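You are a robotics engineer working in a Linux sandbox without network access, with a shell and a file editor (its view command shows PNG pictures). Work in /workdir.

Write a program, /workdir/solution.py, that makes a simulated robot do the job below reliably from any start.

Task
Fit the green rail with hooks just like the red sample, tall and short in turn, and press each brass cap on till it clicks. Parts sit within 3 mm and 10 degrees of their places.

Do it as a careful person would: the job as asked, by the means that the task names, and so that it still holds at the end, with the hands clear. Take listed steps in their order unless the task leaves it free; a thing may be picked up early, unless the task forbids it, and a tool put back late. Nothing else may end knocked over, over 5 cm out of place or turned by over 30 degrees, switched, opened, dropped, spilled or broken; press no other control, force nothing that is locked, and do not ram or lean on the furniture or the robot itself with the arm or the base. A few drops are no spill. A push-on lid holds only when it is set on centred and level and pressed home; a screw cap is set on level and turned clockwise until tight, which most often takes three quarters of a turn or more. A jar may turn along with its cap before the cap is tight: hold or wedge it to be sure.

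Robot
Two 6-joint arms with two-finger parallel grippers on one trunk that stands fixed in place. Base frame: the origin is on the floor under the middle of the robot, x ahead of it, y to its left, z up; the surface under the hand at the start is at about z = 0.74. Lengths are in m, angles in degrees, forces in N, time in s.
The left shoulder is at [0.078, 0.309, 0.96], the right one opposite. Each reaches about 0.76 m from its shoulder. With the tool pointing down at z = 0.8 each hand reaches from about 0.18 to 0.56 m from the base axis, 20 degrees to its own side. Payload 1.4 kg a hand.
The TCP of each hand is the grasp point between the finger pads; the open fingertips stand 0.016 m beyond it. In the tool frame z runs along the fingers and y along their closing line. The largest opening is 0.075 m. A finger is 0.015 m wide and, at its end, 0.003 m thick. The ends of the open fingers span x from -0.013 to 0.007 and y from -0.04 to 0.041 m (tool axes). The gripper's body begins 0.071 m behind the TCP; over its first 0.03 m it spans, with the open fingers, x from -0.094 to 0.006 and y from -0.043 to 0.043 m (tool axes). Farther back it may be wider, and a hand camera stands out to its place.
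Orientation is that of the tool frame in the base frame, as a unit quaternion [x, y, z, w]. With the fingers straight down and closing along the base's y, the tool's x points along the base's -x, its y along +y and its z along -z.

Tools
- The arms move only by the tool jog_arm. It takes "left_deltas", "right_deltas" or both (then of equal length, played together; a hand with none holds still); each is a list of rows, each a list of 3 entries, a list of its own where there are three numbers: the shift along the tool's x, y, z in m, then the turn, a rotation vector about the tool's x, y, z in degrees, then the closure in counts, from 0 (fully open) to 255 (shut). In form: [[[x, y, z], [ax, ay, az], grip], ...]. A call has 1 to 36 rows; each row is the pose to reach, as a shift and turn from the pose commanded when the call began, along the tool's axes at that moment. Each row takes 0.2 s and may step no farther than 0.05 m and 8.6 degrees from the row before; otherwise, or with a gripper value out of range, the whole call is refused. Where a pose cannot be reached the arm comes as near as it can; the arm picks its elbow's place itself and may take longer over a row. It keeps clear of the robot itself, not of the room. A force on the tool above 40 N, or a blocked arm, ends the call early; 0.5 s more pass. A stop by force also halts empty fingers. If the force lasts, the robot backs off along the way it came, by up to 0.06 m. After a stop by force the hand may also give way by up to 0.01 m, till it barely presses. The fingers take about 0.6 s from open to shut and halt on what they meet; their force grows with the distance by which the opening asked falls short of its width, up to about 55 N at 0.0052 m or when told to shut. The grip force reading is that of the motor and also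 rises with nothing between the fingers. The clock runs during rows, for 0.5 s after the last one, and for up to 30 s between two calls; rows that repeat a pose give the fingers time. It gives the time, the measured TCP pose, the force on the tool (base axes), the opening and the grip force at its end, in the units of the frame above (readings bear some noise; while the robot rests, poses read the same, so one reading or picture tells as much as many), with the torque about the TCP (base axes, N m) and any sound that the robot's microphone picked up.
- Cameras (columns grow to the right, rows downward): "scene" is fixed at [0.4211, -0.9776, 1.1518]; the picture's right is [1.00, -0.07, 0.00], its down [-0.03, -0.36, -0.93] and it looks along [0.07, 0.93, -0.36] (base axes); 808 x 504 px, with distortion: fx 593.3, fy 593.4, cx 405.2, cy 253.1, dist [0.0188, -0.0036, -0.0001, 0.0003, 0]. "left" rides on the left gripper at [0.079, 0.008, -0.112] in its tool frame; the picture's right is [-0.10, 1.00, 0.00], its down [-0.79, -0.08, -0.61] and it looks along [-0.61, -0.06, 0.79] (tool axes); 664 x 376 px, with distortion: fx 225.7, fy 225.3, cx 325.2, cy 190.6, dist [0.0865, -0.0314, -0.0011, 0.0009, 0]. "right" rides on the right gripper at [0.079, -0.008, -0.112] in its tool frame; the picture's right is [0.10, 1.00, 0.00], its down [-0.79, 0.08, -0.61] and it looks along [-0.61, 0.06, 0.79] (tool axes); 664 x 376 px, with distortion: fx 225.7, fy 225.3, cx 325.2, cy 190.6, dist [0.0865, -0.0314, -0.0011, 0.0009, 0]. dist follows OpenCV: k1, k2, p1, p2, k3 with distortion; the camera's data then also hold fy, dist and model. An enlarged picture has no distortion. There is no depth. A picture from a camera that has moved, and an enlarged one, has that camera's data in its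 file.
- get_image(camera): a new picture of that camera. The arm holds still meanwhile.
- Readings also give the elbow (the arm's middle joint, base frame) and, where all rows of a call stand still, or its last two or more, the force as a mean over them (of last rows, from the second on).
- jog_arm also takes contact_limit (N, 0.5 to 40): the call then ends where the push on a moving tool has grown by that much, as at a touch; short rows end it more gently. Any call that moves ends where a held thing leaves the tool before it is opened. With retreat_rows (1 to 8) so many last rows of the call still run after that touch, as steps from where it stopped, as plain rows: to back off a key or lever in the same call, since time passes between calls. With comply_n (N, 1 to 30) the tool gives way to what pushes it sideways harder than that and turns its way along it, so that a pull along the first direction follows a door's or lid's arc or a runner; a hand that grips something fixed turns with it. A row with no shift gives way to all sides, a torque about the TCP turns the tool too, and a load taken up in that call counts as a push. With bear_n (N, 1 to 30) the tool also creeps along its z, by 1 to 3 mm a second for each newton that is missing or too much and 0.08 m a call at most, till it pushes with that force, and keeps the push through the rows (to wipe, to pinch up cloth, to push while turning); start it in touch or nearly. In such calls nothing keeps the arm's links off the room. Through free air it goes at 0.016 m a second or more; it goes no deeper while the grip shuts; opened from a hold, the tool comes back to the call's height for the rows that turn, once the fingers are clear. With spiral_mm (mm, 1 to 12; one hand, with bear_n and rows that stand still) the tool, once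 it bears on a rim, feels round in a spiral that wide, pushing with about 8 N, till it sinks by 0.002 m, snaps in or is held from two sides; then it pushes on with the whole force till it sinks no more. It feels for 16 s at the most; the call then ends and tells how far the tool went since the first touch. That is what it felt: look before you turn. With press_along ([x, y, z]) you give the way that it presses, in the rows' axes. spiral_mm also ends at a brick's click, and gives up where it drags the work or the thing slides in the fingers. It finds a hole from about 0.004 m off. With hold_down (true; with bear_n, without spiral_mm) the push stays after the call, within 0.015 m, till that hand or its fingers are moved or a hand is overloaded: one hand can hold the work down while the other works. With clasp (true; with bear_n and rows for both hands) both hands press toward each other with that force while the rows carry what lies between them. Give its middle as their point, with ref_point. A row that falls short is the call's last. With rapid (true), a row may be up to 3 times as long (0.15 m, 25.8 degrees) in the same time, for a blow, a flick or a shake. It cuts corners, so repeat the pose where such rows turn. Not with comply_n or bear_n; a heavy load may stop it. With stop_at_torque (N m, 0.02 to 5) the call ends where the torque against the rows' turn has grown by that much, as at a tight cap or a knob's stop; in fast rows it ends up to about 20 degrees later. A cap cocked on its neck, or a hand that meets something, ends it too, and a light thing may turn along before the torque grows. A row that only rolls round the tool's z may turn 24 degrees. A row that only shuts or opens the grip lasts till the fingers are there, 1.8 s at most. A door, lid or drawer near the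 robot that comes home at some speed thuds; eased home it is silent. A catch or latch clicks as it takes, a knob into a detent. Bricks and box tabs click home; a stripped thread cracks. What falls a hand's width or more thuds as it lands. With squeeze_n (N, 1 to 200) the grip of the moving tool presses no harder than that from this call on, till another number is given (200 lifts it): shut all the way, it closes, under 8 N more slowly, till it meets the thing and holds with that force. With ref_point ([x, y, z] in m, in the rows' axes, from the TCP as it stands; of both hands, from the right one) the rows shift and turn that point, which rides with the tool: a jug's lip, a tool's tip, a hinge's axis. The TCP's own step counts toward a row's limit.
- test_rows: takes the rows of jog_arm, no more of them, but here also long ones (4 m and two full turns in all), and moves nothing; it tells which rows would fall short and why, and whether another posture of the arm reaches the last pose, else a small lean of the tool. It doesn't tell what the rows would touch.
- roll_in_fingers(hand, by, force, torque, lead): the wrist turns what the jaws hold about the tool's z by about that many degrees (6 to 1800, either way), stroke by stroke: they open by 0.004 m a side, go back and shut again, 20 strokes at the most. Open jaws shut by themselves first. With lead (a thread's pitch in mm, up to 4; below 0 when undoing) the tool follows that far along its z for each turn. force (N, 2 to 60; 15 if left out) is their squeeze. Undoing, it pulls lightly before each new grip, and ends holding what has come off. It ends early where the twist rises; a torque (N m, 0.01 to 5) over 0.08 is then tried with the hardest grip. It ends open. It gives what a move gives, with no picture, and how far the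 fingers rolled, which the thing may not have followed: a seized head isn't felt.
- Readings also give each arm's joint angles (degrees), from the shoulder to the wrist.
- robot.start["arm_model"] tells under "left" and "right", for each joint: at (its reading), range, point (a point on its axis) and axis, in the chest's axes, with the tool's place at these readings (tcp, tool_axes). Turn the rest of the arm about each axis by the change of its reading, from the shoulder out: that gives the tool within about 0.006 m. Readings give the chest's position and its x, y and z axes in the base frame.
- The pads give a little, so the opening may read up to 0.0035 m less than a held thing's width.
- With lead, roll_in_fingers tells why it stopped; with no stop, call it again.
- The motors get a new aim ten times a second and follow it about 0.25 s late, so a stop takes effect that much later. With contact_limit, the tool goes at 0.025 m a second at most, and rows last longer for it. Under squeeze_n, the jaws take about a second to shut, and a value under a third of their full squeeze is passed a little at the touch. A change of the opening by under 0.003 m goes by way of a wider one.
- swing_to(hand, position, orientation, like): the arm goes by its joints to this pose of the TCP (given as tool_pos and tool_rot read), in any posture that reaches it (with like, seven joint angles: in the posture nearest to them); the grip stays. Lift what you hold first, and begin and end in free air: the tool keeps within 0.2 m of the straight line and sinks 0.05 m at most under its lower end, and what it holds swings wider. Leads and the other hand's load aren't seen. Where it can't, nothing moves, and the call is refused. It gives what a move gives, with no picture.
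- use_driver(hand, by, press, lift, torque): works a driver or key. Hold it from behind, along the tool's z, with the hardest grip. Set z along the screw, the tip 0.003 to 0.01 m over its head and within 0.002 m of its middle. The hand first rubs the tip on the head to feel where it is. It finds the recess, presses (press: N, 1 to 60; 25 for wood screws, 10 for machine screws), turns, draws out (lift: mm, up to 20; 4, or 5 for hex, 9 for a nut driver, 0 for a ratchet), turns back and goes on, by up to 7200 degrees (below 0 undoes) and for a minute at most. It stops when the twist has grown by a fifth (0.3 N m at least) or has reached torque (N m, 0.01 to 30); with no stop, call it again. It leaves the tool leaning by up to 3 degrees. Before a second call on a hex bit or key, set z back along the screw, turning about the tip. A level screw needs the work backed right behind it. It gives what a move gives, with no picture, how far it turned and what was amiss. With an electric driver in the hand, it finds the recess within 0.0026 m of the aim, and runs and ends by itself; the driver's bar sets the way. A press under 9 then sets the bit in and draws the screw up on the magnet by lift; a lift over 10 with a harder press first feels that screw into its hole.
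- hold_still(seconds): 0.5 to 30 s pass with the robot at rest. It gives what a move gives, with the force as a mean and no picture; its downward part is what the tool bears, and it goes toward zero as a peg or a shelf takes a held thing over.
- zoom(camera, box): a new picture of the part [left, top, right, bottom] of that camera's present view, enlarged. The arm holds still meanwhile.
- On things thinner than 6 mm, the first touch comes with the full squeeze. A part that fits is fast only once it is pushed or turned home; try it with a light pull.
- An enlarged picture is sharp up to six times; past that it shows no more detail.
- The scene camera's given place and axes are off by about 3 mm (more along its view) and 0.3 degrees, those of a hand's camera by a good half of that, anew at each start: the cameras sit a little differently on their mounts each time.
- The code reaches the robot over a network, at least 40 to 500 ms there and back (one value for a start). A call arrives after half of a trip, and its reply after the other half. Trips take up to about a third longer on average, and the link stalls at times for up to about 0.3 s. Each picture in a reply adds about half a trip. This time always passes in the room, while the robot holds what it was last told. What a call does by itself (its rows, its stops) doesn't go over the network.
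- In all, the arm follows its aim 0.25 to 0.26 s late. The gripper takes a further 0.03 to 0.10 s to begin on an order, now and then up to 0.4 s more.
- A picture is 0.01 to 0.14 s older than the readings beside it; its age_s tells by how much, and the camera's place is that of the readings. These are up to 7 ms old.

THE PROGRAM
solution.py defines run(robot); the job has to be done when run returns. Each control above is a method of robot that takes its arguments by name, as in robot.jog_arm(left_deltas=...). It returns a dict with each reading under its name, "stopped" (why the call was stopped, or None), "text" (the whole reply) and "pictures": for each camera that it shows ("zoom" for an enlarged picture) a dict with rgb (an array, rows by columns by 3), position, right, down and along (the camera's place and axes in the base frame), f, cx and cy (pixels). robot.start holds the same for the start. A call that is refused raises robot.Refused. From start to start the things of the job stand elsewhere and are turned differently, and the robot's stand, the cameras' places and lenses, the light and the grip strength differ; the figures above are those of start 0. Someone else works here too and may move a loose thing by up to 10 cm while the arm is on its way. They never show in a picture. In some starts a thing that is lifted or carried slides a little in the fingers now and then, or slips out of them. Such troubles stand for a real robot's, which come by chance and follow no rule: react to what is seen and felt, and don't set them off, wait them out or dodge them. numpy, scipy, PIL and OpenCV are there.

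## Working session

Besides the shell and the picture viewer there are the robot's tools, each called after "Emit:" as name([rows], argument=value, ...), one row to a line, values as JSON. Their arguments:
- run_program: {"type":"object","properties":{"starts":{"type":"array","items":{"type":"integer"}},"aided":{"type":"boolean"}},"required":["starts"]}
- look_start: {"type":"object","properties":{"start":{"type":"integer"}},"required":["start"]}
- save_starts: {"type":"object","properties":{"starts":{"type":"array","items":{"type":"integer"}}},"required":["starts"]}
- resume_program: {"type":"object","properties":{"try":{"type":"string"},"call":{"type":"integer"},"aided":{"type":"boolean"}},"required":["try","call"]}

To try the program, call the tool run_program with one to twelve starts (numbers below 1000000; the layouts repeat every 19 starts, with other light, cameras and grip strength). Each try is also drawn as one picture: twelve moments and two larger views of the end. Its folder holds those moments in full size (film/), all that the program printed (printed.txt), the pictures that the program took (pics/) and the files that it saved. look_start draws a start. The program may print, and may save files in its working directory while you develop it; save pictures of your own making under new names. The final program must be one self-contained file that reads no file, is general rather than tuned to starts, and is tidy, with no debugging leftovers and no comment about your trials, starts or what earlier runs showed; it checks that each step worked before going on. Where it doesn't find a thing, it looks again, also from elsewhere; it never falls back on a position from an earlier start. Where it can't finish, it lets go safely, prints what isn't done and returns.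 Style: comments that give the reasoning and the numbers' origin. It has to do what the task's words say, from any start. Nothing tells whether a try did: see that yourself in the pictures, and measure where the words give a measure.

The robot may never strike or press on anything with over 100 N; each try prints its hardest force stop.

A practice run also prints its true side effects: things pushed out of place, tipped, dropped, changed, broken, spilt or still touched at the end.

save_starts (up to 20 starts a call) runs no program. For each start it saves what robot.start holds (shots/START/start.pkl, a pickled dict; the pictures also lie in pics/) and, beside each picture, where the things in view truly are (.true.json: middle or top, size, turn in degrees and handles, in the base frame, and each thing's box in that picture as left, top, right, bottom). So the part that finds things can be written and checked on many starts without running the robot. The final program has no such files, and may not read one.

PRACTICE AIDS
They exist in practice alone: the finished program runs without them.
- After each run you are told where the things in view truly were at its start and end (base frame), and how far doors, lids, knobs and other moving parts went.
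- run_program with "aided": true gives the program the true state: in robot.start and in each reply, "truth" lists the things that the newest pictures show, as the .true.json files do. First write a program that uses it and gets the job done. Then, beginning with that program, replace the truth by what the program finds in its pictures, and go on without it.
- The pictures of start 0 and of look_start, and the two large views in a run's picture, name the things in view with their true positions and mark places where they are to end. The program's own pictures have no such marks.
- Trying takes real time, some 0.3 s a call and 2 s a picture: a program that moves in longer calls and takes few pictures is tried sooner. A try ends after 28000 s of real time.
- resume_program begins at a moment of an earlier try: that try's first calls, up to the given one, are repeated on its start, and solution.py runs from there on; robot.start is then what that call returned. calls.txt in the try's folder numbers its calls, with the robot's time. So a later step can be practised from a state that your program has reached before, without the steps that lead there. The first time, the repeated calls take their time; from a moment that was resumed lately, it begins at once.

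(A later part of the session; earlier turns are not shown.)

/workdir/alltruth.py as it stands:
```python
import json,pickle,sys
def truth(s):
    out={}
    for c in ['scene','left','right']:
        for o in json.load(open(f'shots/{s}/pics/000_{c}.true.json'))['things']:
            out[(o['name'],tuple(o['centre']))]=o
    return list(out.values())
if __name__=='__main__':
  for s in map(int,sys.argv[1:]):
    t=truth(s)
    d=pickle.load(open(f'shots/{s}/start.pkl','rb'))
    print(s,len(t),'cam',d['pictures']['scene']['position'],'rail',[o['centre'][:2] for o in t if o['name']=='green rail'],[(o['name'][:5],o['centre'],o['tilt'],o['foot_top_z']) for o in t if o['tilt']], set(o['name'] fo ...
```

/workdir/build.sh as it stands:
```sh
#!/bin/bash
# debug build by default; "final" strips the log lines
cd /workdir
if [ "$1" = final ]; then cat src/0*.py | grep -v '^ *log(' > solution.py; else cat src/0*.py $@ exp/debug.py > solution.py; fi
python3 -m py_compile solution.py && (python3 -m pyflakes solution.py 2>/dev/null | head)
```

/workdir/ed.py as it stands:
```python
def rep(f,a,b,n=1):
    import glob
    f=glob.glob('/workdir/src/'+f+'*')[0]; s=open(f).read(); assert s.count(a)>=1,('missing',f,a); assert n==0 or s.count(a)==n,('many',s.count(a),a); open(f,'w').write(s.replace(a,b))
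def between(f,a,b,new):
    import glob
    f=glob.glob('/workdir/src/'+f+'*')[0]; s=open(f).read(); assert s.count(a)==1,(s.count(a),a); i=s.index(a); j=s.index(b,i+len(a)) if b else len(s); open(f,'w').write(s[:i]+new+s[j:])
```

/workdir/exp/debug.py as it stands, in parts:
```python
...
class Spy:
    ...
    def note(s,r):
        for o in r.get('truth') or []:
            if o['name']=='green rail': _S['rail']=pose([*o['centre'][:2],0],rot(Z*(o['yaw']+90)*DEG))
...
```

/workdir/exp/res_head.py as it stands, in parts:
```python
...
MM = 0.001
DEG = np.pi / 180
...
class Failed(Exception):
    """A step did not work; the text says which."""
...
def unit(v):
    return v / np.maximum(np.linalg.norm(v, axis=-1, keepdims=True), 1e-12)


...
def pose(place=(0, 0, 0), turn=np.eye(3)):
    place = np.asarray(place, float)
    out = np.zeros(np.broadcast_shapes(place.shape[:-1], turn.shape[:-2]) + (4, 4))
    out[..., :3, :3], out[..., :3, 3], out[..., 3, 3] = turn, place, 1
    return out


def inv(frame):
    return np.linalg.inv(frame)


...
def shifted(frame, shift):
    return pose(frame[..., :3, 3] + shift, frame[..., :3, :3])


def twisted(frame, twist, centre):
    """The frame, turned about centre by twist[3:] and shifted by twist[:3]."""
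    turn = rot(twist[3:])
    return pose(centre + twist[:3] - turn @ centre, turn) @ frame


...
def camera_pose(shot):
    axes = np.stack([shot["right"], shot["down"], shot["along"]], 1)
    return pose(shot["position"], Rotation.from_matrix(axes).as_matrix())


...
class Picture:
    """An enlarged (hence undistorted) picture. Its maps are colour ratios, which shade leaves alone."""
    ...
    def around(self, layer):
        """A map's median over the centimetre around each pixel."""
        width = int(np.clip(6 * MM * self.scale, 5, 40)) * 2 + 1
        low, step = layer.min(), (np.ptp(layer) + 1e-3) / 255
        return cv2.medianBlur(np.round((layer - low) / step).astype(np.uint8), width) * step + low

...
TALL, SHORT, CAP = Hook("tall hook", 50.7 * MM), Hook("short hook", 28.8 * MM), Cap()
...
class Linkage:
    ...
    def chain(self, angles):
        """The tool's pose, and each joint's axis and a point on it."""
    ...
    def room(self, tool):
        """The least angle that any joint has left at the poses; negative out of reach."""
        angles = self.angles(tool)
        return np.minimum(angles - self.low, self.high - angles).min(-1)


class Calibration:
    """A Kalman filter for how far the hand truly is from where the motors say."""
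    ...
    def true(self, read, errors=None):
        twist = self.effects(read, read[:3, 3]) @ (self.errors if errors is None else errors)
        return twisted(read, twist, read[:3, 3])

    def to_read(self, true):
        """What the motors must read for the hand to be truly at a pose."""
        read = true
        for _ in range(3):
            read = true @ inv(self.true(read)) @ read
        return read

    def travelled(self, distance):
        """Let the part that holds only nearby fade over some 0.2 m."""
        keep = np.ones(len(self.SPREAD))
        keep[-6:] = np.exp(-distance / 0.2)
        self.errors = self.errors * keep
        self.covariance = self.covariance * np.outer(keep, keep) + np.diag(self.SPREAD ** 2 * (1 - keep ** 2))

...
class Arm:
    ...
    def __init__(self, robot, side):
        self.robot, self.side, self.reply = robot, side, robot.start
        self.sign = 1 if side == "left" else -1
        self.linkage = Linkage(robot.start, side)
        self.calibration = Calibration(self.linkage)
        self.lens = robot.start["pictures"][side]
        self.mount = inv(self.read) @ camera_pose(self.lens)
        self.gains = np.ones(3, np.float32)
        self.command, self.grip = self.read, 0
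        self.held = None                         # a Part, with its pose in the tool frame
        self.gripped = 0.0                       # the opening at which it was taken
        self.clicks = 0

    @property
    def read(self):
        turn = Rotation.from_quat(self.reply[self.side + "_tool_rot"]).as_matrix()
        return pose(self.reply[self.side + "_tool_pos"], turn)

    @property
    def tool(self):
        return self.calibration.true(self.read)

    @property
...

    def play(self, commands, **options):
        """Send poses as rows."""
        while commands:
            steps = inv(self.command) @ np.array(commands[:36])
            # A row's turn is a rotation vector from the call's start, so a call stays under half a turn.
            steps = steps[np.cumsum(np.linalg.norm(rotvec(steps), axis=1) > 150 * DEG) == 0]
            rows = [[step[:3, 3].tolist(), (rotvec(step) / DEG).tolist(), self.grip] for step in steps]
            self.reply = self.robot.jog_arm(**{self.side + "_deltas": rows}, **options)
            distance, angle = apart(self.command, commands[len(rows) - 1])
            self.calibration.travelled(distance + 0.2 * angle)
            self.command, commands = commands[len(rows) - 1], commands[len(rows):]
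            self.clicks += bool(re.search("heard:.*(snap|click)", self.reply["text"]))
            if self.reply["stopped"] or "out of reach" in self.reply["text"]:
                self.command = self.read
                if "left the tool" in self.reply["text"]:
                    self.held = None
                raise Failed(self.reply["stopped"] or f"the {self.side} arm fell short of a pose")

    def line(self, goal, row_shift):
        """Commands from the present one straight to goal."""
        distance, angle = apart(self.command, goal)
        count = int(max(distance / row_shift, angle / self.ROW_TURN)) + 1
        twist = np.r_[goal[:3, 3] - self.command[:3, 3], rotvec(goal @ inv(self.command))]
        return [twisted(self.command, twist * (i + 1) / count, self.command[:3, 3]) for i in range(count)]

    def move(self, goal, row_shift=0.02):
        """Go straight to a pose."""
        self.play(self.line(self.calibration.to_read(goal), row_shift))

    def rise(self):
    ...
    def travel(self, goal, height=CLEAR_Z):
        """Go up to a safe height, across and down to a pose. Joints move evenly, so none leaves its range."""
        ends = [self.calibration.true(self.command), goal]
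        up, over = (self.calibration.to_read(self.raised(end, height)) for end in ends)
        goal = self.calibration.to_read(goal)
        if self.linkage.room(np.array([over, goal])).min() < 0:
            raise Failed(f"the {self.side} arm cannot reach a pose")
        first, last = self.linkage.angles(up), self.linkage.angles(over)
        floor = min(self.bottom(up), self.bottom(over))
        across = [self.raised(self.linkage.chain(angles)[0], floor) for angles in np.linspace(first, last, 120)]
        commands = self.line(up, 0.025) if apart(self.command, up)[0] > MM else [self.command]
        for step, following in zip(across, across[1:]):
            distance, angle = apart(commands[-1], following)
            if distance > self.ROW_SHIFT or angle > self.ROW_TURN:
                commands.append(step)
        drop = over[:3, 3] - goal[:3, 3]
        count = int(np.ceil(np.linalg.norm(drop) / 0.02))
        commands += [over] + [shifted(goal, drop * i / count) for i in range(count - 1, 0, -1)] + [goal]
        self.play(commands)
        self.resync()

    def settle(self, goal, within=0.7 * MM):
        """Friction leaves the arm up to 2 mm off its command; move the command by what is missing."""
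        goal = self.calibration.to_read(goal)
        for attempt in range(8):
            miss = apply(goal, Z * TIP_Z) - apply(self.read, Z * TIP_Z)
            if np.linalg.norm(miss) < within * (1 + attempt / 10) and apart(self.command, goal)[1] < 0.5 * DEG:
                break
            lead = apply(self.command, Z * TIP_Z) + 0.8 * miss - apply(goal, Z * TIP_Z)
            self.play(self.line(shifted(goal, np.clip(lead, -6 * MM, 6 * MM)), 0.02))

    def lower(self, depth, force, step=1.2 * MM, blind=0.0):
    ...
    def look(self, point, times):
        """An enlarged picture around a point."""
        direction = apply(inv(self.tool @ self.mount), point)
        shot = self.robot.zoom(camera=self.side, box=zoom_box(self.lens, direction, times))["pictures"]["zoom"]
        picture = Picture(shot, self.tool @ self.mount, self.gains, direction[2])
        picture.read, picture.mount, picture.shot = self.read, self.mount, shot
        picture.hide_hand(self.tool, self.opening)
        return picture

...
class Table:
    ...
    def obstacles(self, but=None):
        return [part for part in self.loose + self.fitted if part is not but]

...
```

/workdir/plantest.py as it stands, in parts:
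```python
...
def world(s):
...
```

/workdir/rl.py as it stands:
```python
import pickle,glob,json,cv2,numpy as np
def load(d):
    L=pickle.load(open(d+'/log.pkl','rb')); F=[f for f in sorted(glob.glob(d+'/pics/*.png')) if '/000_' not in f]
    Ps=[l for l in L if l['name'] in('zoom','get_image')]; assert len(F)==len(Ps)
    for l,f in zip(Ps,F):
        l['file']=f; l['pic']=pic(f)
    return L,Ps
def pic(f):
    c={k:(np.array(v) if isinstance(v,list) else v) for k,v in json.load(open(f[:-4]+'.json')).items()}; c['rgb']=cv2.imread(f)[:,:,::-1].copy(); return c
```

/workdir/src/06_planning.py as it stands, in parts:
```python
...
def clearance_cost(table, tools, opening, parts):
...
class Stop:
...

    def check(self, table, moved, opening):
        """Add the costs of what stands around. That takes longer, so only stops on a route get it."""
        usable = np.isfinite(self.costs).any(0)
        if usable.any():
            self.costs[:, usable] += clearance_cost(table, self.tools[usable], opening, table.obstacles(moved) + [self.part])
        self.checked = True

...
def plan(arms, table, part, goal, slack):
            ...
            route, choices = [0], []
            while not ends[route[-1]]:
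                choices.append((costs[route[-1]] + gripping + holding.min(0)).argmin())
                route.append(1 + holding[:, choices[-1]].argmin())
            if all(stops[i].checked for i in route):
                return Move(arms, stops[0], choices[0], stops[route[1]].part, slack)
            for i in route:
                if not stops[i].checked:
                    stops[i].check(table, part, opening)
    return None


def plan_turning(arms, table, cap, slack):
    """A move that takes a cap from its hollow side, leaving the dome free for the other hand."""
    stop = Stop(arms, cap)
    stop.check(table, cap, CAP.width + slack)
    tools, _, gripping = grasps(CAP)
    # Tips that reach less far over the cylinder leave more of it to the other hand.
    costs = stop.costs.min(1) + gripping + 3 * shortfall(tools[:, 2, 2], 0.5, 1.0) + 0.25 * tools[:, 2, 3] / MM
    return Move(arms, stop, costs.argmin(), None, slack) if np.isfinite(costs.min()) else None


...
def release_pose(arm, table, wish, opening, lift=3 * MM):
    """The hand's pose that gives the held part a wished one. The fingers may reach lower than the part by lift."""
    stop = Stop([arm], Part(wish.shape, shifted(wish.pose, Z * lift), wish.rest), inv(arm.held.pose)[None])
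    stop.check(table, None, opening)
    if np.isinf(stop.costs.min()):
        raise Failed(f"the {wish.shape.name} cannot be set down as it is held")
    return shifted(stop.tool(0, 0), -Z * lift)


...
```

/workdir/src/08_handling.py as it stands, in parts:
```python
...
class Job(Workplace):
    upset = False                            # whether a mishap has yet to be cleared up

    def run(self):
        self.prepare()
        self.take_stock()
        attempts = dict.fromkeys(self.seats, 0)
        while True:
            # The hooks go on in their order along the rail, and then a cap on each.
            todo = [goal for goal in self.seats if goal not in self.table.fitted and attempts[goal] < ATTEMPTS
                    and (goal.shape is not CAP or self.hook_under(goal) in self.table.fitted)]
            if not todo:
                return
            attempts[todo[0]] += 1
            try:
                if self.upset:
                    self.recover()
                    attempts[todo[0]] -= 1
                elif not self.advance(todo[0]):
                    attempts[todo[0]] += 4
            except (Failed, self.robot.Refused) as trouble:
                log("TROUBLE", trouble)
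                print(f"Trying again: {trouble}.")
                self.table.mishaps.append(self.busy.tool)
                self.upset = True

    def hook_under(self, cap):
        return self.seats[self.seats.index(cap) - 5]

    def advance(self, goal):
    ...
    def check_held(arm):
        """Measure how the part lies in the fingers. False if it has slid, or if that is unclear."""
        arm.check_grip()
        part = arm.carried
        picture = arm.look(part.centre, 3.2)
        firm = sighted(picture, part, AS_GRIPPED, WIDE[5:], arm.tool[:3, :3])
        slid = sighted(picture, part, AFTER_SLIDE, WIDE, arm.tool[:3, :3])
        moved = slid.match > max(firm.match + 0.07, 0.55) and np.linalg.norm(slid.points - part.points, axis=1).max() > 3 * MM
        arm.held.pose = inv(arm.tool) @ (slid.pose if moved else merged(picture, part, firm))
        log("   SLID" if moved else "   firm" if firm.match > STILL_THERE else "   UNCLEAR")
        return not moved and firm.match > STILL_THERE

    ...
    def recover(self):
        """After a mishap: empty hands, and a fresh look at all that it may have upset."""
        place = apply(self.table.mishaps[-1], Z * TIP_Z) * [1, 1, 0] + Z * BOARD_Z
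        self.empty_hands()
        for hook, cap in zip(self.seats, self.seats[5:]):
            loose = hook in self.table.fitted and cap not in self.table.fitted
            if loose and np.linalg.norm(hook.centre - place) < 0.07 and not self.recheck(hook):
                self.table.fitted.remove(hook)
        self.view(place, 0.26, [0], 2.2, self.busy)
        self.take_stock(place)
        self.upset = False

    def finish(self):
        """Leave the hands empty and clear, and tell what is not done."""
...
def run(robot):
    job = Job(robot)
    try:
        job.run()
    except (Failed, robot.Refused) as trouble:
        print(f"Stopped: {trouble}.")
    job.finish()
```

```bash
cd /workdir && cat src/02_picture.py src/03_shapes.py
```

```text
# ---------------------------------------------------------------- the hand's shape

# A finger is a flat-faced wedge. Per row: tool z, its back and front edge in tool x, its thickness.
FINGER = np.array([[16, -6, 5, 3], [14, -9, 6.5, 3.5], [0, -22, 6.5, 7], [-29, -48, 6.5, 16],
                   [-43, -68, 6.5, 22], [-50, -94, 6.5, 24], [-68, -94, 6.5, 26]]) * MM
# The rest of the hand as boxes: pose in the tool frame, and half sizes.
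HAND_BOXES = [(pose(np.array(middle) * MM, rot(-Y * tilt * DEG)), np.array(half) * MM) for middle, half, tilt in (
    ((-44, 0, -83), (50, 43, 12), 0),        # slide
    ((-52, 0, -148), (38, 32, 53), 0),       # motors
    ((29, 0, -121), (43, 13, 6), 0),         # the camera's stalk
    ((83, 0, -117), (11, 20, 11), 38))]      # camera
CORNERS = np.array(list(product((-1, 1), repeat=3)))


def finger_outline(heights):
    """Back edge, front edge and thickness of a finger at heights along the tool's z."""
    return [np.interp(-heights, -FINGER[:, 0], column) for column in FINGER.T[1:]]


def finger_sections(opening, side, heights):
    """The four corners of a finger's cross-section at each of the heights (tool frame)."""
    back, front, thick = finger_outline(heights)
    inner = np.full(len(heights), opening / 2)
    corners = ((back, inner), (front, inner), (front, inner + thick), (back, inner + thick))
    return np.stack([np.stack([x, side * y, heights], 1) for x, y in corners], 1)


def within_fingers(points):
    """How deep points (tool frame) lie inside the fingers' outline, as seen along the closing line."""
    back, front, _ = finger_outline(points[..., 2])
    # The back edge runs at 42 degrees, whose cosine is 0.75.
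    return np.minimum.reduce([0.75 * (points[..., 0] - back), front - points[..., 0], TIP_Z - points[..., 2],
                              points[..., 2] - FINGER[-1, 0]])


def hand_distance(points, opening):
    """Distance of points (tool frame) from the hand; 0 inside it."""
    beside = abs(points[..., 1]) - opening / 2
    beside = np.maximum(-beside, beside - finger_outline(points[..., 2])[2])
    distance = np.hypot(np.maximum(-within_fingers(points), 0), np.maximum(beside, 0))
    for frame, half in HAND_BOXES:
        outside = np.maximum(abs((points - frame[:3, 3]) @ frame[:3, :3]) - half, 0)
        distance = np.minimum(distance, np.linalg.norm(outside, axis=-1))
    return distance


def hand_corners(opening, heights=FINGER[:, 0]):
    """The points of the hand that can meet the ground first."""
    fingers = [finger_sections(opening, side, heights).reshape(-1, 3) for side in (-1, 1)]
    return np.vstack(fingers + [apply(frame, CORNERS * half) for frame, half in HAND_BOXES])


# ---------------------------------------------------------------- pictures

RAIL_COLOUR = (0.38, -0.35)        # log(G/R) and log(B/G) of the rail's paint under an average cast


def white_balance(rgb):
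    """Channel gains that undo a camera's colour cast, taking the rail's green as the reference."""
    pixels = rgb.reshape(-1, 3).astype(np.float32) + 1
    pixels = pixels[(pixels[:, 1] > 1.28 * pixels[:, 0]) & (pixels[:, 1] > 60)]
    if len(pixels) < 300:
        return np.ones(3, np.float32)
    red, green, blue = np.log(pixels[pixels[:, 1] >= np.median(pixels[:, 1])]).T
    return np.exp([np.median(green - red) - RAIL_COLOUR[0], 0,
                   RAIL_COLOUR[1] - np.median(blue - green)]).astype(np.float32)


def camera_pose(shot):
    axes = np.stack([shot["right"], shot["down"], shot["along"]], 1)
    return pose(shot["position"], Rotation.from_matrix(axes).as_matrix())


def zoom_box(shot, direction, times):
    """The box of a camera's full view that enlarges it so many times around a direction (camera axes)."""
    size = np.array(shot["rgb"].shape[1::-1])
    middle = direction[:2] / max(direction[2], 1e-3) * shot["f"] + [shot["cx"], shot["cy"]]
    half = size / 2 / times
    middle = np.clip(middle, half, size - half)
    return [int(round(v)) for v in np.r_[middle - half, middle + half]]


class Picture:
    """An enlarged (hence undistorted) picture. Its maps are colour ratios, which shade leaves alone."""

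    def __init__(self, shot, camera, gains, distance):
        self.camera, self.f, self.middle = camera, shot["f"], np.array([shot["cx"], shot["cy"]])
        self.scale = self.f / distance                       # pixels per metre where it was aimed
        # The added 4 keeps the grain of near-black pixels out of the ratios.
        self.rgb = cv2.GaussianBlur(shot["rgb"].astype(np.float32) * gains, (0, 0), 0.7) + 4
        self.size = np.array(self.rgb.shape[1::-1])
        self.clear = np.ones(self.rgb.shape[:2], np.float32)  # 0 where the hand hides the view

    def hide_hand(self, tool, opening):
        for side in (-1, 1):
            rings = self.project(apply(tool, finger_sections(opening, side, FINGER[:, 0])))[0]
            for piece in np.concatenate([rings[:-1], rings[1:]], 1):
                cv2.fillConvexPoly(self.clear, cv2.convexHull(np.round(piece).astype(np.int32)), 0)
        body = np.array(list(product((-94, 7), (-50, 50), (-58, -130)))) * MM
        body = np.round(self.project(apply(tool, body))[0]).astype(np.int32)
        cv2.fillConvexPoly(self.clear, cv2.convexHull(body), 0)

    @cached_property
    def green(self):
        """About 0.38 on the rail and -0.2 on wood."""
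        return np.log(self.rgb[..., 1] / self.rgb[..., 0])

    @cached_property
    def yellow(self):
        """About 0 on steel, 0.35 on wood and on the rail, 0.6 to 2 on brass."""
        return np.log(self.rgb[..., 1] / self.rgb[..., 2])

    @cached_property
    def light(self):
        return np.log(self.rgb.mean(2))

    @cached_property
    def colour(self):
        """How far a pixel is from the bluish grey of steel."""
        return np.minimum(np.hypot(self.green - 0.05, self.yellow + 0.05), 0.6)

    def around(self, layer):
        """A map's median over the centimetre around each pixel."""
        width = int(np.clip(6 * MM * self.scale, 5, 40)) * 2 + 1
        low, step = layer.min(), (np.ptp(layer) + 1e-3) / 255
        return cv2.medianBlur(np.round((layer - low) / step).astype(np.uint8), width) * step + low

    @cached_property
    def wire(self):
        """How much greyer a pixel is than its surroundings. Upright wire mirrors the wood's colour
        but not its brightness, so a difference in that counts too."""
        shade = self.around(self.light) - self.light
        return self.around(self.colour) - self.colour + 0.2 * np.minimum(np.maximum(shade, -0.5 * shade), 0.4)

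    @cached_property
    def steel(self):
        """0 to 1; near-black pixels have no colour to go by."""
        bright = np.clip((self.rgb[..., 2] - 22) / 14, 0, 1)
        return np.clip((self.wire - 0.045) / 0.09, 0, 1) * bright * self.clear

    @cached_property
    def brass(self):
        """0 to 1. Deep shade on wood is yellowish too, so dark pixels need a higher ratio."""
        ratio = np.log((np.minimum(self.rgb[..., 0], self.rgb[..., 1] * 1.35) + 5) / (self.rgb[..., 2] + 5))
        return np.clip((ratio - 0.62) / 0.4, 0, 1)

    def project(self, points):
        """Pixels of the points, and pixels per metre at each."""
        local = (points - self.camera[:3, 3]) @ self.camera[:3, :3]
        scale = self.f / np.maximum(local[..., 2], 0.01)
        return local[..., :2] * scale[..., None] + self.middle, scale

    def at_height(self, pixels, height):
        """Where the pixels' lines of sight reach a height."""
        flat = (np.asarray(pixels) - self.middle) / self.f
        ray = np.concatenate([flat, np.ones_like(flat[..., :1])], -1) @ self.camera[:3, :3].T
        length = (height - self.camera[2, 3]) / np.minimum(ray[..., 2], -1e-3)
        return self.camera[:3, 3] + ray * length[..., None]

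    def sample(self, layer, pixels):
        """A map's values at pixels of any array shape; 0 outside the picture."""
        flat = np.clip(pixels, -9, 9999).reshape(-1, 2).astype(np.float32)
        padded = np.r_[flat, np.zeros((1024 - len(flat) % 1024, 2), np.float32)].reshape(-1, 1024, 2)
        return cv2.remap(layer, padded, None, cv2.INTER_LINEAR).ravel()[:len(flat)].reshape(pixels.shape[:-1])

    def shows(self, points):
        return self.sample(self.clear, self.project(points)[0]) > 0.99

    def normals(self, points, directions):
        """Unit normals in the picture of lines that run through the points in the directions."""
        run = unit(self.project(points + directions * MM)[0] - self.project(points)[0])
        return np.stack([run[..., 1], -run[..., 0]], -1)

    def profiles(self, layer, points, normals, offsets):
        pixels, scale = self.project(points)
        return self.sample(layer, pixels[:, None] + (normals * scale[:, None])[:, None] * offsets[:, None])

    def slopes(self, points, normals, centre):
        """How far each point seems to move along its normal for a twist about centre."""
        flat = (self.project(points)[0] - self.middle) / self.f
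        push = np.c_[normals, -dot(normals, flat)] @ self.camera[:3, :3].T
        return np.c_[push, np.cross(points - centre, push)]


def best_offsets(response, offsets, reach):
    """Per profile, the offset and height of its peak; near peaks are preferred to far ones."""
    inside = abs(offsets) <= reach
    index = np.argmax(np.where(inside, response * (1 - 0.35 * (offsets / reach) ** 2), -9), 1)
    before, peak, after = (response[np.arange(len(index)), index + k] for k in (-1, 0, 1))
    between = np.clip((after - before) / np.maximum(2 * (2 * peak - before - after), 1e-6), -0.5, 0.5)
    return offsets[index] + between * (offsets[1] - offsets[0]), peak


def find_edges(picture, layer, points, normals, reach):
    """Where, along each outward normal, a 0-to-1 map falls; and by how much."""
    step = max(0.6 / picture.scale, reach / 60)
    offsets = np.arange(-int(reach / step) - 10, int(reach / step) + 11) * step
    values = uniform_filter1d(picture.profiles(layer, points, normals, offsets), 5, axis=1)
    clear = uniform_filter1d(picture.profiles(picture.clear, points, normals, offsets), 15, axis=1) > 0.999
    return best_offsets((np.roll(values, 3, 1) - np.roll(values, -3, 1)) * clear, offsets, reach)


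def normal_equations(picture, marks, centre, reach):
    """Least-squares terms for the twist that moves a model's points onto the marks found for them."""
    points, normals, offsets, weights = marks
    slopes = picture.slopes(points, normals, centre)
    noise = 0.25 * MM + 0.7 / picture.project(points)[1]       # the model's own error and 0.7 pixels
    weights = weights / noise ** 2 / (1 + (offsets / (0.3 * reach)) ** 2)
    return slopes.T * weights @ slopes, slopes.T * weights @ offsets


def refine(shape, picture, frame, spread, reaches=(3, 3, 2, 1.5, 1, 1), axes=np.eye(3)):
    """Fit a shape's pose to a picture, seeking its marks within each of the reaches (mm) in turn.
    spread: how far the given pose may be off, along and about the axes."""
    centre, start = apply(frame, shape.centre), frame
    root = np.kron(np.eye(2), axes) / spread
    firmness, twist = root @ root.T, np.zeros(6)
    for reach in np.array(reaches) * MM:
        matrix, vector = normal_equations(picture, shape.marks(picture, frame, reach), centre + twist[:3], reach)
        trust = min(1.0, (MM / reach) ** 2)                     # far marks are often the wrong ones
        twist = twist + np.linalg.solve(firmness + trust * matrix, trust * vector - firmness @ twist)
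        frame = twisted(start, twist, centre)
    return frame


# ---------------------------------------------------------------- shapes

def rail_marks(picture, rail, reach, bare_studs):
    """Marks on the rail's green outline and on the steel tips of its bare studs."""
    corners = np.array([[1, -1], [1, 1], [-1, 1], [-1, -1], [1, -1]]) * RAIL_HALF
    edge, run = along_line(np.c_[corners, np.full(5, RAIL_Z)], 4 * MM)
    keep = (abs(edge[:, 1, None] - STUDS[:, 1]).min(1) > 13 * MM)          # grooves notch the outline
    keep &= (RAIL_HALF - abs(edge[:, :2])).max(1) > 8 * MM
    edge, run = apply(rail, edge[keep]), run[keep] @ rail[:3, :3].T
    normals = -picture.normals(edge, run)
    # On a side that faces the camera, the green reaches down to the wooden frame.
    low = edge + Z * (FRAME_Z - RAIL_Z)
    facing = dot(picture.project(low)[0] - picture.project(edge)[0], normals) > 0
    edge = np.where(facing[:, None], low, edge)
    offsets, fall = find_edges(picture, np.clip((picture.green + 0.12) / 0.42, 0, 1), edge, normals, reach)
    marks = [(edge, normals, offsets, (fall > 0.55) * np.where(facing, 0.15, 0.4))]

    for tip in apply(rail, STUDS[bare_studs] - Z * MM) if reach < 8 * MM else []:
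        pixel, scale = picture.project(tip)
        line = np.linspace(-1, 1, 41) * (reach + 5 * MM)
        grid = np.stack(np.meshgrid(line, line), -1)
        yellow = picture.sample(picture.yellow, pixel + grid * scale)
        steel = np.clip((np.median(yellow) - yellow - 0.08) / 0.08, 0, 1)
        area = steel.sum() * (line[1] - line[0]) ** 2
        alone = steel.sum() - steel[2:-2, 2:-2].sum() < 1
        # The 6 mm cone covers 28 square millimetres from above, less from the side.
        if picture.sample(picture.clear, pixel + grid * scale).min() > 0.99 and alone and 8 < area / MM ** 2 < 45:
            middle = (grid * steel[..., None]).sum((0, 1)) / steel.sum()
            marks.append((np.array([tip, tip]), np.eye(2), middle, np.full(2, 3.0)))
    return tuple(np.concatenate(column) for column in zip(*marks))


class Fingertips:
    """The ends of the open fingers as their own camera sees them: they show how it sits on its mount."""
    centre = Z * TIP_Z

    def __init__(self, opening):
        rows = []                            # a point on the outline, the outline's run, and the way out
        for side in (-1, 1):
            rows += [([x * MM, side * opening / 2, TIP_Z], X, -side * Y) for x in range(-4, 4)]
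            rows += [([5.6 * MM, side * (opening / 2 + y * MM), TIP_Z - 0.6 * MM], Y, X) for y in (0.7, 1.1, 1.5, 1.9)]
        self.points, self.runs, self.outward = (np.array(column) for column in zip(*rows))

    def marks(self, picture, tool, reach):
        points = apply(tool, self.points)
        normals = picture.normals(points, self.runs @ tool[:3, :3].T)
        outward = picture.project(apply(tool, self.points + self.outward * MM))[0] - picture.project(points)[0]
        normals *= np.sign(dot(normals, outward))[:, None]
        dark = 1 - np.exp(picture.light - np.percentile(picture.light, 80))
        offsets, fall = find_edges(picture, dark, points, normals, reach)
        return points, normals, offsets, np.clip((fall - 0.15) / 0.2, 0, 1)


class Hook:
    """Bent wire. Origin: on the ground between the two uprights; x runs along the foot to the eye."""
    radius = 1.2 * MM
    half_gauge = 5.9 * MM
    eye = np.array([30.7, 0, 0]) * MM        # the middle of the eye, where the stud belongs
    bar_x = 25.4 * MM
    bend = np.array([6.5, 9.6]) * MM         # the top leans forward by the first over the second
    width = 2 * (half_gauge + radius)
    least_match, good_match = 0.62, 0.9
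    squeeze = 20                             # N: ample for a few grams of wire

    def __init__(self, name, height):
        self.name, self.height = name, height
        r, g, top = self.radius, self.half_gauge, height - self.radius
        arc = [[self.eye[0] + g * np.cos(a), g * np.sin(a), r] for a in np.linspace(0, np.pi / 2, 7)]
        cut = 1.3 * MM                       # stands for the rounded corners
        half = np.array(arc + [[cut, g, r], [0, g, r + cut], [0, g, top - self.bend[1]],
                               [self.bend[0] - cut / 2, g, top - cut], [self.bend[0], g - cut, top]])
        loop = along_line(np.r_[half, half[::-1] * [1, -1, 1]], 1.6 * MM)
        bar = along_line([[self.bar_x, r - g, r], [self.bar_x, g - r, r]], 1.6 * MM)
        self.points, self.runs = np.r_[loop[0], bar[0]], np.r_[loop[1], bar[1]]
        self.centre = self.points.mean(0)
        self.distant = np.linalg.norm(self.points[:, None] - self.points, axis=2) > 7 * MM

    def marks(self, picture, frame, reach):
        """The middle of the grey line that lies nearest to each point of the wire."""
        points = apply(frame, self.points)
        normals = picture.normals(points, self.runs @ frame[:3, :3].T)
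        count = int(reach / (0.2 * MM)) + 14
        offsets = np.arange(-count, count + 1) * 0.2 * MM
        wire = picture.profiles(picture.wire, points, normals, offsets)
        beside = uniform_filter1d(wire, 5, axis=1)
        left, right = np.roll(beside, 9, 1), np.roll(beside, -9, 1)
        ridge = uniform_filter1d(wire, 11, axis=1) - (left + right) / 4 - np.maximum(left, right) / 2
        ridge *= picture.profiles(picture.clear, points, normals, offsets)
        offsets, height = best_offsets(ridge, offsets, reach)
        # Where two wires run together in the picture, the middle of their joint line is neither's.
        pixels, scale = picture.project(points)
        near = np.linalg.norm(pixels[:, None] - pixels, axis=2) < 3 * MM * scale
        weights = np.clip((height - 0.02) / 0.08, 0, 1) * np.where((near & self.distant).any(1), 0.15, 1)
        return points, normals, offsets, weights * picture.shows(points)

    def cover(self, picture, frame, margin):
        """The pixels that it takes up."""
        pixels, scale = picture.project(apply(frame, self.points))
        mask = np.zeros(picture.clear.shape, np.uint8)
        for pixel, radius in zip(np.round(pixels * 4), (self.radius + margin) * scale * 4 + 2):
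            cv2.circle(mask, (int(pixel[0]), int(pixel[1])), int(radius), 1, -1, shift=2)
        return mask > 0

    def match(self, picture, frame):
        """0 to 1: how much of the wire in view lies on steel."""
        points = apply(frame, self.points)
        steel = picture.sample(picture.steel, picture.project(points[picture.shows(points)])[0])
        return np.sqrt(steel).sum() / max(len(steel), 20)


class Cap:
    """A brass dome on a short cylinder. Origin: the middle of its flat face, where the hole is."""
    name = "cap"
    radius = 0.0                             # its points lie on its surface
    width, height = 22 * MM, 14 * MM
    band = 8.7 * MM                          # height of the cylinder
    hole_radius = 4.3 * MM
    least_match, good_match = 0.3, 0.65
    squeeze = 200                            # no limit, as it is pressed on through the grip
    outline = np.array([[11, 0], [11, 8.7], [9.9, 10.9], [6.1, 13.4], [0, 14]]) * MM      # radius and height

    def __init__(self):
        rings = np.r_[[[5 * MM, 0], [self.width / 2, self.band / 2]], self.outline]
        self.circle = rot(np.outer(np.arange(24) * 15 * DEG, Z)) @ X
        self.points = np.vstack([self.circle * r + Z * z for r, z in rings])
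        self.centre = Z * self.height / 2

    def silhouette(self, picture, frame):
        """Points of its outline as the camera sees it, and the outward normals in the picture."""
        sight = apply(frame, self.centre) - picture.camera[:3, 3]
        across = unit(np.cross(sight, picture.camera[:3, 0]))
        outward = rot(np.outer(np.arange(60) * 6 * DEG, unit(sight))) @ across
        axis = frame[:3, 2]
        # Tangent planes pass through the camera, so their normals lean toward it.
        normal = unit(outward - sight * 10 * MM / dot(sight, sight))
        radial = normal - np.outer(normal @ axis, axis)
        reach = np.c_[np.linalg.norm(radial, axis=1), normal @ axis] @ self.outline.T
        r, z = self.outline[reach.argmax(1)].T
        points = frame[:3, 3] + unit(radial) * r[:, None] + np.outer(z, axis)
        return points, picture.normals(points, np.cross(sight, outward))

    def marks(self, picture, frame, reach):
        points, normals = self.silhouette(picture, frame)
        offsets, fall = find_edges(picture, picture.brass, points, normals, reach)
        # Blur lets the brighter ground eat about a pixel into the brass.
        return points, normals, offsets + 1.1 / picture.project(points)[1], np.clip((fall - 0.15) / 0.5, 0, 1)

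    def cover(self, picture, frame, margin):
        """The pixels that it takes up."""
        points, normals = self.silhouette(picture, frame)
        pixels, scale = picture.project(points)
        outline = np.round((pixels + normals * margin * scale[:, None]) * 4).astype(np.int32)
        mask = np.zeros(picture.clear.shape, np.uint8)
        return cv2.fillConvexPoly(mask, cv2.convexHull(outline), 1, shift=2) > 0

    def match(self, picture, frame):
        """0 to 1: how much of the outline in view lies on an edge of brass."""
        points, _, offsets, weights = self.marks(picture, frame, 1.5 * MM)
        near = np.exp(-0.5 * (offsets / (0.2 * MM + 0.6 / picture.project(points)[1])) ** 2)
        return (near * weights).sum() / max(picture.shows(points).sum(), 20)


TALL, SHORT, CAP = Hook("tall hook", 50.7 * MM), Hook("short hook", 28.8 * MM), Cap()
```

```bash
cd /workdir && ls runs | tail -12 && grep -n "room(" src/*.py | cut -c1-170 && f=$(ls runs/010_start9/pics/*zoom*.json | head -1) && cat $f | head -c 700; echo; grep -h "TROUBLE" runs/010_*/dbg.txt runs/009_*/dbg.txt 2>/dev/null | sed 's/\[[^]]*\]//' | sort | uniq -c | sort -rn | head -20
```

```text
010_start13
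010_start17
010_start18
010_start2
010_start3
010_start4
010_start9
011_start9
012_start9
013_start9
014_start9
015_start9
src/04_arm.py:48:    def room(self, tool):
src/04_arm.py:240:        if self.linkage.room(np.array([over, goal])).min() < 0:
src/06_planning.py:113:            room = np.minimum(arm.linkage.room(tools), arm.linkage.room(shifted(tools, Z * (CLEAR_Z + 0.01 - bottom))))
src/06_planning.py:210:    room = np.minimum(giver.linkage.room(giving)[:, None], taker.linkage.room(taking))
src/06_planning.py:211:    room = np.minimum(room, taker.linkage.room(taking @ pose(-Z * 0.07)))
src/07_job.py:19:    return tools[(arm.linkage.room(tools) > 14 * DEG) & (corners[..., 2] > floor).all(1)]
src/07_job.py:123:        tools = [tool for tool in tools if arm.linkage.room(tool) > 22 * DEG]
src/08_handling.py:122:        if arm.linkage.room(part.pose @ grip) < 3 * DEG or apart(old.pose, part.pose)[1] > 15 * DEG:
{"position": [0.2792, 0.0668, 1.0772], "right": [0.1097, 0.985, -0.1333], "down": [0.6412, 0.0323, 0.7667], "along": [0.7595, -0.1696, -0.628], "f": 909.4, "cx": 332.9, "cy": 282.2, "age_s": 0.024}
     70  TROUBLE there is no place to set the short hook down
     23  TROUBLE the tall hook is not where it should be
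      3  TROUBLE the cap has slid in the fingers
      2  TROUBLE the short hook has slid in the fingers
      2  TROUBLE the cap is not where it should be
      2  TROUBLE the cap has been moved
      1  TROUBLE there is no way to set the tall hook down
      1  TROUBLE there is no way to set the cap down
      1  TROUBLE the tall hook has slid in the fingers
      1  TROUBLE the hook has left its stud
      1  TROUBLE the cap did not click
      1  TROUBLE stopped in row 8 (left hand): the held thing left the tool; the commanded pose is now the measured one
      1  TROUBLE stopped in row 7 (left hand): the held thing left the tool; the commanded pose is now the measured one
      1  TROUBLE stopped in row 2 (left hand): the held thing left the tool; the commanded pose is now the measured one
      1  TROUBLE stopped in row 18 (left hand): the held thing left the tool; the commanded pose is now the measured one
      1  TROUBLE stopped in row 1 (left hand): the held thing left the tool; the commanded pose is now the measured one
```

```bash
cd /workdir && cat truthlib.py dev.py plantest.py | head -120; d=$(ls -d runs/010_start17*); ls $d; grep -n -m3 -B22 "no place" $d/dbg.txt | cut -c1-200 | head -40
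```

```text
exec(open('/workdir/show.py').read().split("if __name__")[0])
NM={'tall wire hook':TALL,'short wire hook':SHORT,'brass dome cap':CAP}
_M={}
def toour(run):
    if run not in _M:
        I=infos(run)[0]; o=[o for i in I.values() for o in i['truth'] or [] if o['name']=='green rail'][0]
        rail=[i['rail'] for i in I.values() if 'rail' in i][0]
        _M[run]=rail@inv(pose([*o['centre'][:2],0],rot(Z*(o['yaw']+90)*DEG)))
    return _M[run]
def mid(s,f): return apply(f,(s.points.max(0)+s.points.min(0))/2)
def truth_of(run,p,s,f):
    c=[(apply(toour(run),o['centre'])-mid(s,f),o) for o in p.info['truth'] or [] if NM.get(o['name']) is s]
    return min(c,key=lambda c:np.linalg.norm(c[0])) if c else (np.full(3,9.),None)
def runs_of(*pats): return [r.split('/')[-1] for a in pats for r in sorted(glob.glob('/workdir/runs/'+a)) if glob.glob(r+'/pics.pkl')]
import sys,glob; sys.path.insert(0,'/workdir')
for f in sorted(glob.glob('/workdir/src/0*.py')): exec(compile(open(f).read(),f,'exec'))
import rl,mont,pickle,time,json
np.set_printoptions(linewidth=200,suppress=True,precision=2)
class Fake: pass
exec(open('/workdir/dev.py').read())
from alltruth import truth
SH={'tall wire hook':TALL,'short wire hook':SHORT,'brass dome cap':CAP}
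def world(s):
    d=pickle.load(open(f'shots/{s}/start.pkl','rb')); r=Fake(); r.start=d
    arms=[Arm(r,'left'),Arm(r,'right')]; sh=d['pictures']['scene']
    T={(o['name'],tuple(o['centre'])):o for o in truth(s)+truth(s+19)}.values()
    t=[o['centre'] for o in T if o['name']=='green rail']
    rail=pose([*t[0][:2],0]) if t else pose([0.453,0.05,0])
    tb=Table(rail)
    for o in T:
        if o['name'] in SH:
            shp=SH[o['name']]; rest='upright'
            if o['tilt']>20: rest='dome' if shp is CAP else ('back' if s==12 else 'right side')
            if shp is CAP and o['tilt']<60: rest='upright'
            R=rot(Z*(o['yaw']+90)*DEG)@RESTS[shp][rest]
            mid=(shp.points.max(0)+shp.points.min(0))/2
            f=pose(o['centre'],R)@pose(-mid); f=shifted(f,Z*(ground(rail,apply(f,shp.points)).max()-lowest(shp,f)))
            tb.loose.append(Part(shp,f,rest,[]))
    return arms,tb
def desc(m):
    f=lambda t:f"lean{np.arccos(-t[2,2])/DEG:.0f} room{m.arm.linkage.room(t)/DEG:.0f}"
    return f"[{m.arm.side[0]} w{m.width*1000:.0f} tip{apply(inv(m.part.pose)@m.pick,Z*TIP_Z)[2]*1000:.0f} {f(m.pick)} -> {f(m.place)} {m.result.rest} {(m.result.centre[:2]*100).round()}]"
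if __name__=='__main__':
  print([len(grasps(s)[0]) for s in (TALL,SHORT,CAP)])
  for s in map(int,sys.argv[1:]):
    arms,tb=world(s); print('layout',s,tb.rail[:2,3])
    for shp,idx in ((TALL,(0,2,4)),(SHORT,(1,3)),(CAP,range(5))):
        for i,p in zip(idx,sorted([p for p in tb.loose if p.shape is shp],key=lambda p:p.centre[1])):
            g=seat(tb.rail,shp,i); t=time.time(); ms=plan(arms,tb,p,g,13*MM)
            if len(ms)!=1 or len(sys.argv)==2: print(' ',shp.name[:5],i,p.rest,(p.centre[:2]*100).round(),f'{time.time()-t:.1f}s',*map(desc,ms))
            tb.loose.remove(p); tb.fitted.append(g)
calls.txt
dbg.txt
film
film.png
pics
pics.pkl
printed.txt
solution.py
87-[168 299s] pic49 0.5s 10 | tall upright [497 230 768] 1.00
88-[168 299s] MOVE 0 right tall hook upright [465.5 -406.8 768.4] w 14 lean 6 -> fitted [493.9 -317.6 780.3]
89-[171 307s] pic50 0.9s 10 | tall upright [464 -409 768] 0.76
90-[174 311s] sighted pic51 upright [0.1 0.4 0.2] [0.2 0.3 0.6] 0.78 ERR [1. 1.2 -0.6] tilt 0/1 yaw -1
91-[180 319s] shut 13.8 14.2 miss [-0. -0.4 -0.4]
92-[184 325s] sighted pic53 held [0.2 -0.2 0.3] [-0.3 0.1 -0.1] 0.63 ERR [-0.2 0.3 -0.8] tilt 0/0 yaw -1
93-[184 325s] sighted pic53 held [-1.6 -0.5 1.9] [-0.9 -0.3 0.5] 0.68 ERR [1.6 0.4 -2.4] tilt 0/1 yaw -1
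94-[184 325s] firm
95-[189 331s] over pic54 [0. -0.2 -0.1] ERR [0.4 1.2 -0.2] tilt 0/0 yaw -1
96-[191 334s] lower 774.2 0.4 0.5
97-[192 335s] lower 772.5 -0.1 0.4
98-[193 336s] lower 770.9 -0.5 -0.2
99-[194 336s] lower 770.6 0.4 2.0
100-[195 338s] lower 770.4 1.4 4.0
101-[199 343s] sighted pic55 fitted [0.8 0.7 0.1] [-0.1 0.6 -0.8] 0.94 ERR [-1.4 0.4 -0.4] tilt 0/1 yaw -0
102-[199 343s] MOVE 1 right short hook upright [682.1 -129.8 760.2] w 8 lean 48 -> upright [350. -60. 748.]
103-[201 347s] pic56 0.2s 9 | short upright [683 -131 760] 0.96
104-[204 353s] sighted pic57 upright [-0.2 0.3 -0.2] [0.3 -0.4 0.4] 0.98 ERR [-0.3 1.9 -0.4] tilt 0/0 yaw 1
105-[209 361s] shut 5.1 7.8 miss [0. -0.6 -0.6]
106-[212 366s] sighted pic58 held [0.1 -0. 0.5] [0.1 0.2 0. ] 0.27 ERR [2. 0.7 2.1] tilt 9/1 yaw 0
107-[212 366s] sighted pic58 held [4.6 -0.9 2.2] [5.3 -2.3 0.2] 0.78 ERR [-2.2 2.3 -0.1] tilt 9/6 yaw 0
108-[212 366s] SLID
109:[212 366s] TROUBLE there is no place to set the short hook down
110:[214 370s] TROUBLE there is no place to set the short hook down
111:[216 373s] TROUBLE there is no place to set the short hook down
```

```bash
cd /workdir && export OMP_NUM_THREADS=1 && cat > /tmp/e1.py <<'EOF'
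from ed import *
# 1: the held part is no obstacle to its own release
rep('06','''    def check(self, table, moved, opening):
        """Add the costs of what stands around. That takes longer, so only stops on a route get it."""
        usable = np.isfinite(self.costs).any(0)
        if usable.any():
            self.costs[:, usable] += clearance_cost(table, self.tools[usable], opening, table.obstacles(moved) + [self.part])
''','''    def check(self, table, parts, opening):
        """Add the costs of the ground and of parts in the way. That takes longer, so only stops on a route get it."""
        usable = np.isfinite(self.costs).any(0)
        if usable.any():
            self.costs[:, usable] += clearance_cost(table, self.tools[usable], opening, parts)
''')
rep('06','stops[i].check(table, part, opening)','stops[i].check(table, table.obstacles(part) + [stops[i].part], opening)')
rep('06','stop.check(table, cap, CAP.width + slack)','stop.check(table, table.obstacles(), CAP.width + slack)')
rep('06','stop.check(table, None, opening)','stop.check(table, table.obstacles(), opening)')
# 2: reach as the motors have it
rep('04','''    def room(self, tool):
        """The least angle that any joint has left at the poses; negative out of reach."""
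        angles = self.angles(tool)
        return np.minimum(angles - self.low, self.high - angles).min(-1)
''','''    def room(self, angles):
        """The least angle that any joint has left; negative out of reach."""
        return np.minimum(angles - self.low, self.high - angles).min(-1)
''')
rep('04','''    def travelled(self, distance):''','''    def motor_angles(self, tools):
        """The motors' angles for many true poses at once, by the largest errors only."""
        foot = twisted(np.eye(4), np.r_[self.errors[10:15], 0], self.linkage.base)
        return self.linkage.angles(inv(foot) @ tools) - self.errors[:6]

    def travelled(self, distance):''')
rep('04','''    def play(self, commands, **options):''','''    def room(self, tools):
        return self.linkage.room(self.calibration.motor_angles(tools))

    def play(self, commands, **options):''')
rep('04','''        if self.linkage.room(np.array([over, goal])).min() < 0:
            raise Failed(f"the {self.side} arm cannot reach a pose")
        first, last = self.linkage.angles(up), self.linkage.angles(over)
''','''        first, last = self.linkage.angles(up), self.linkage.angles(over)
        if min(self.linkage.room(last), self.linkage.room(self.linkage.angles(goal))) < 0:
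            raise Failed(f"the {self.side} arm cannot reach a pose")
''')
for f in ('06','07','08'): rep(f,'.linkage.room(','.room(',0)
# 3: pose at the moment of the picture
rep('04','''        self.robot, self.side, self.reply = robot, side, robot.start
''','''        self.robot, self.side = robot, side
        self.note(robot.start)
''')
between('04','''    @property
    def read(self):''','''    @property
    def carried(self):''','''    def note(self, reply):
        """Take in the readings of a reply."""
        turn = Rotation.from_quat(reply[self.side + "_tool_rot"]).as_matrix()
        self.read = pose(reply[self.side + "_tool_pos"], turn)
        self.opening = reply[self.side + "_opening"]
        self.push = reply[self.side + "_ft_force"][2]            # upward on the hand, good to 2 or 3 N

    @property
    def tool(self):
        return self.calibration.true(self.read)

''')
rep('04','''        self.mount = inv(self.read) @ camera_pose(self.lens)
''','''        self.mount = self.given_mount = inv(self.read) @ camera_pose(self.lens)
''')
rep('04','''            self.reply = self.robot.jog_arm(**{self.side + "_deltas": rows}, **options)
''','''            reply = self.robot.jog_arm(**{self.side + "_deltas": rows}, **options)
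            self.note(reply)
''')
rep('04','self.reply[','reply[',0)
rep('04','''        picture = Picture(shot, self.tool @ self.mount, self.gains, direction[2])
''','''        # The arm creeps on by up to 2 mm after a move; the picture's camera tells where it is by now.
        self.read = camera_pose(shot) @ inv(self.given_mount)
        picture = Picture(shot, self.tool @ self.mount, self.gains, direction[2])
''')
EOF
PYTHONPATH=. python3 /tmp/e1.py && grep -n "reply" src/0[5-8]*.py; cat > /tmp/t.py <<'EOF'
exec(open('/workdir/plantest.py').read().split("if __name__")[0])
arms,tb=world(2); a=arms[0]; rng=np.random.default_rng(0); E=[];O=[]
for i in range(300):
    a.calibration.errors=rng.normal(0,1,26)*Calibration.SPREAD*0.8
    q=np.array([rng.uniform(-40,10),rng.uniform(60,85),rng.uniform(18,35),0,rng.uniform(-20,20),rng.uniform(-90,90)])*DEG
    q[3]=np.pi-q[1]-q[2]-rng.uniform(10,50)*DEG
    read=a.linkage.chain(q)[0]; true=a.calibration.true(read)
    E.append((a.calibration.motor_angles(true)-q)/DEG); O.append((a.linkage.angles(true)-q)/DEG)
print(np.std(E,0),abs(np.array(E)).max(0)); print(np.std(O,0))
EOF
python3 /tmp/t.py
```

```text
[0.12 1.03 1.61 1.07 0.3  0.16] [0.35 3.78 8.96 4.12 0.87 0.44]
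[ 1.94  5.74 11.42  6.36  2.05  2.74]
```

```bash
cd /workdir && export OMP_NUM_THREADS=1 && cat > /tmp/e2.py <<'EOF'
from ed import *
rep('08','''        moved = slid.match > max(firm.match + 0.07, 0.55) and np.linalg.norm(slid.points - part.points, axis=1).max() > 3 * MM
''','''        # A shift along the line of sight shows only in the part's size, so it counts less.
        sight, shifts = unit(part.centre - picture.camera[:3, 3]), slid.points - part.points
        shift = np.linalg.norm(shifts - 0.6 * np.outer(shifts @ sight, sight), axis=1).max()
        moved = shift > 2.5 * MM and slid.match > max(firm.match + 0.07, 0.55)
''')
rep('08','''    upset = False                            # whether a mishap has yet to be cleared up
''','''    upset = 0                                # mishaps that have yet to be cleared up
''')
rep('08','''                print(f"Trying again: {trouble}.")
                self.table.mishaps.append(self.busy.tool)
                self.upset = True
''','''                self.table.mishaps.append(self.busy.tool)
                self.upset += 1
                if self.upset > 5:
                    raise
                print(f"Trying again: {trouble}.")
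''')
rep('08','        self.upset = False\n','        self.upset = 0\n')
rep('08','''        print(f"Stopped: {trouble}.")
    job.finish()''','''        print(f"Stopped: {trouble}.")
    finally:
        job.finish()''')
rep('04','''        """Go straight to a pose."""
        self.play(self.line(self.calibration.to_read(goal), row_shift))
''','''        """Go straight to a pose; two more rows there let the soft joints come to rest."""
        goal = self.calibration.to_read(goal)
        self.play(self.line(goal, row_shift) + [goal] * 2)
''')
rep('04','''            self.play(self.line(shifted(goal, np.clip(lead, -6 * MM, 6 * MM)), 0.02))
''','''            command = shifted(goal, np.clip(lead, -6 * MM, 6 * MM))
            self.play(self.line(command, 0.02) + [command])
''')
EOF
PYTHONPATH=. python3 /tmp/e2.py && ./build.sh && echo ok
```

```text
ok
```

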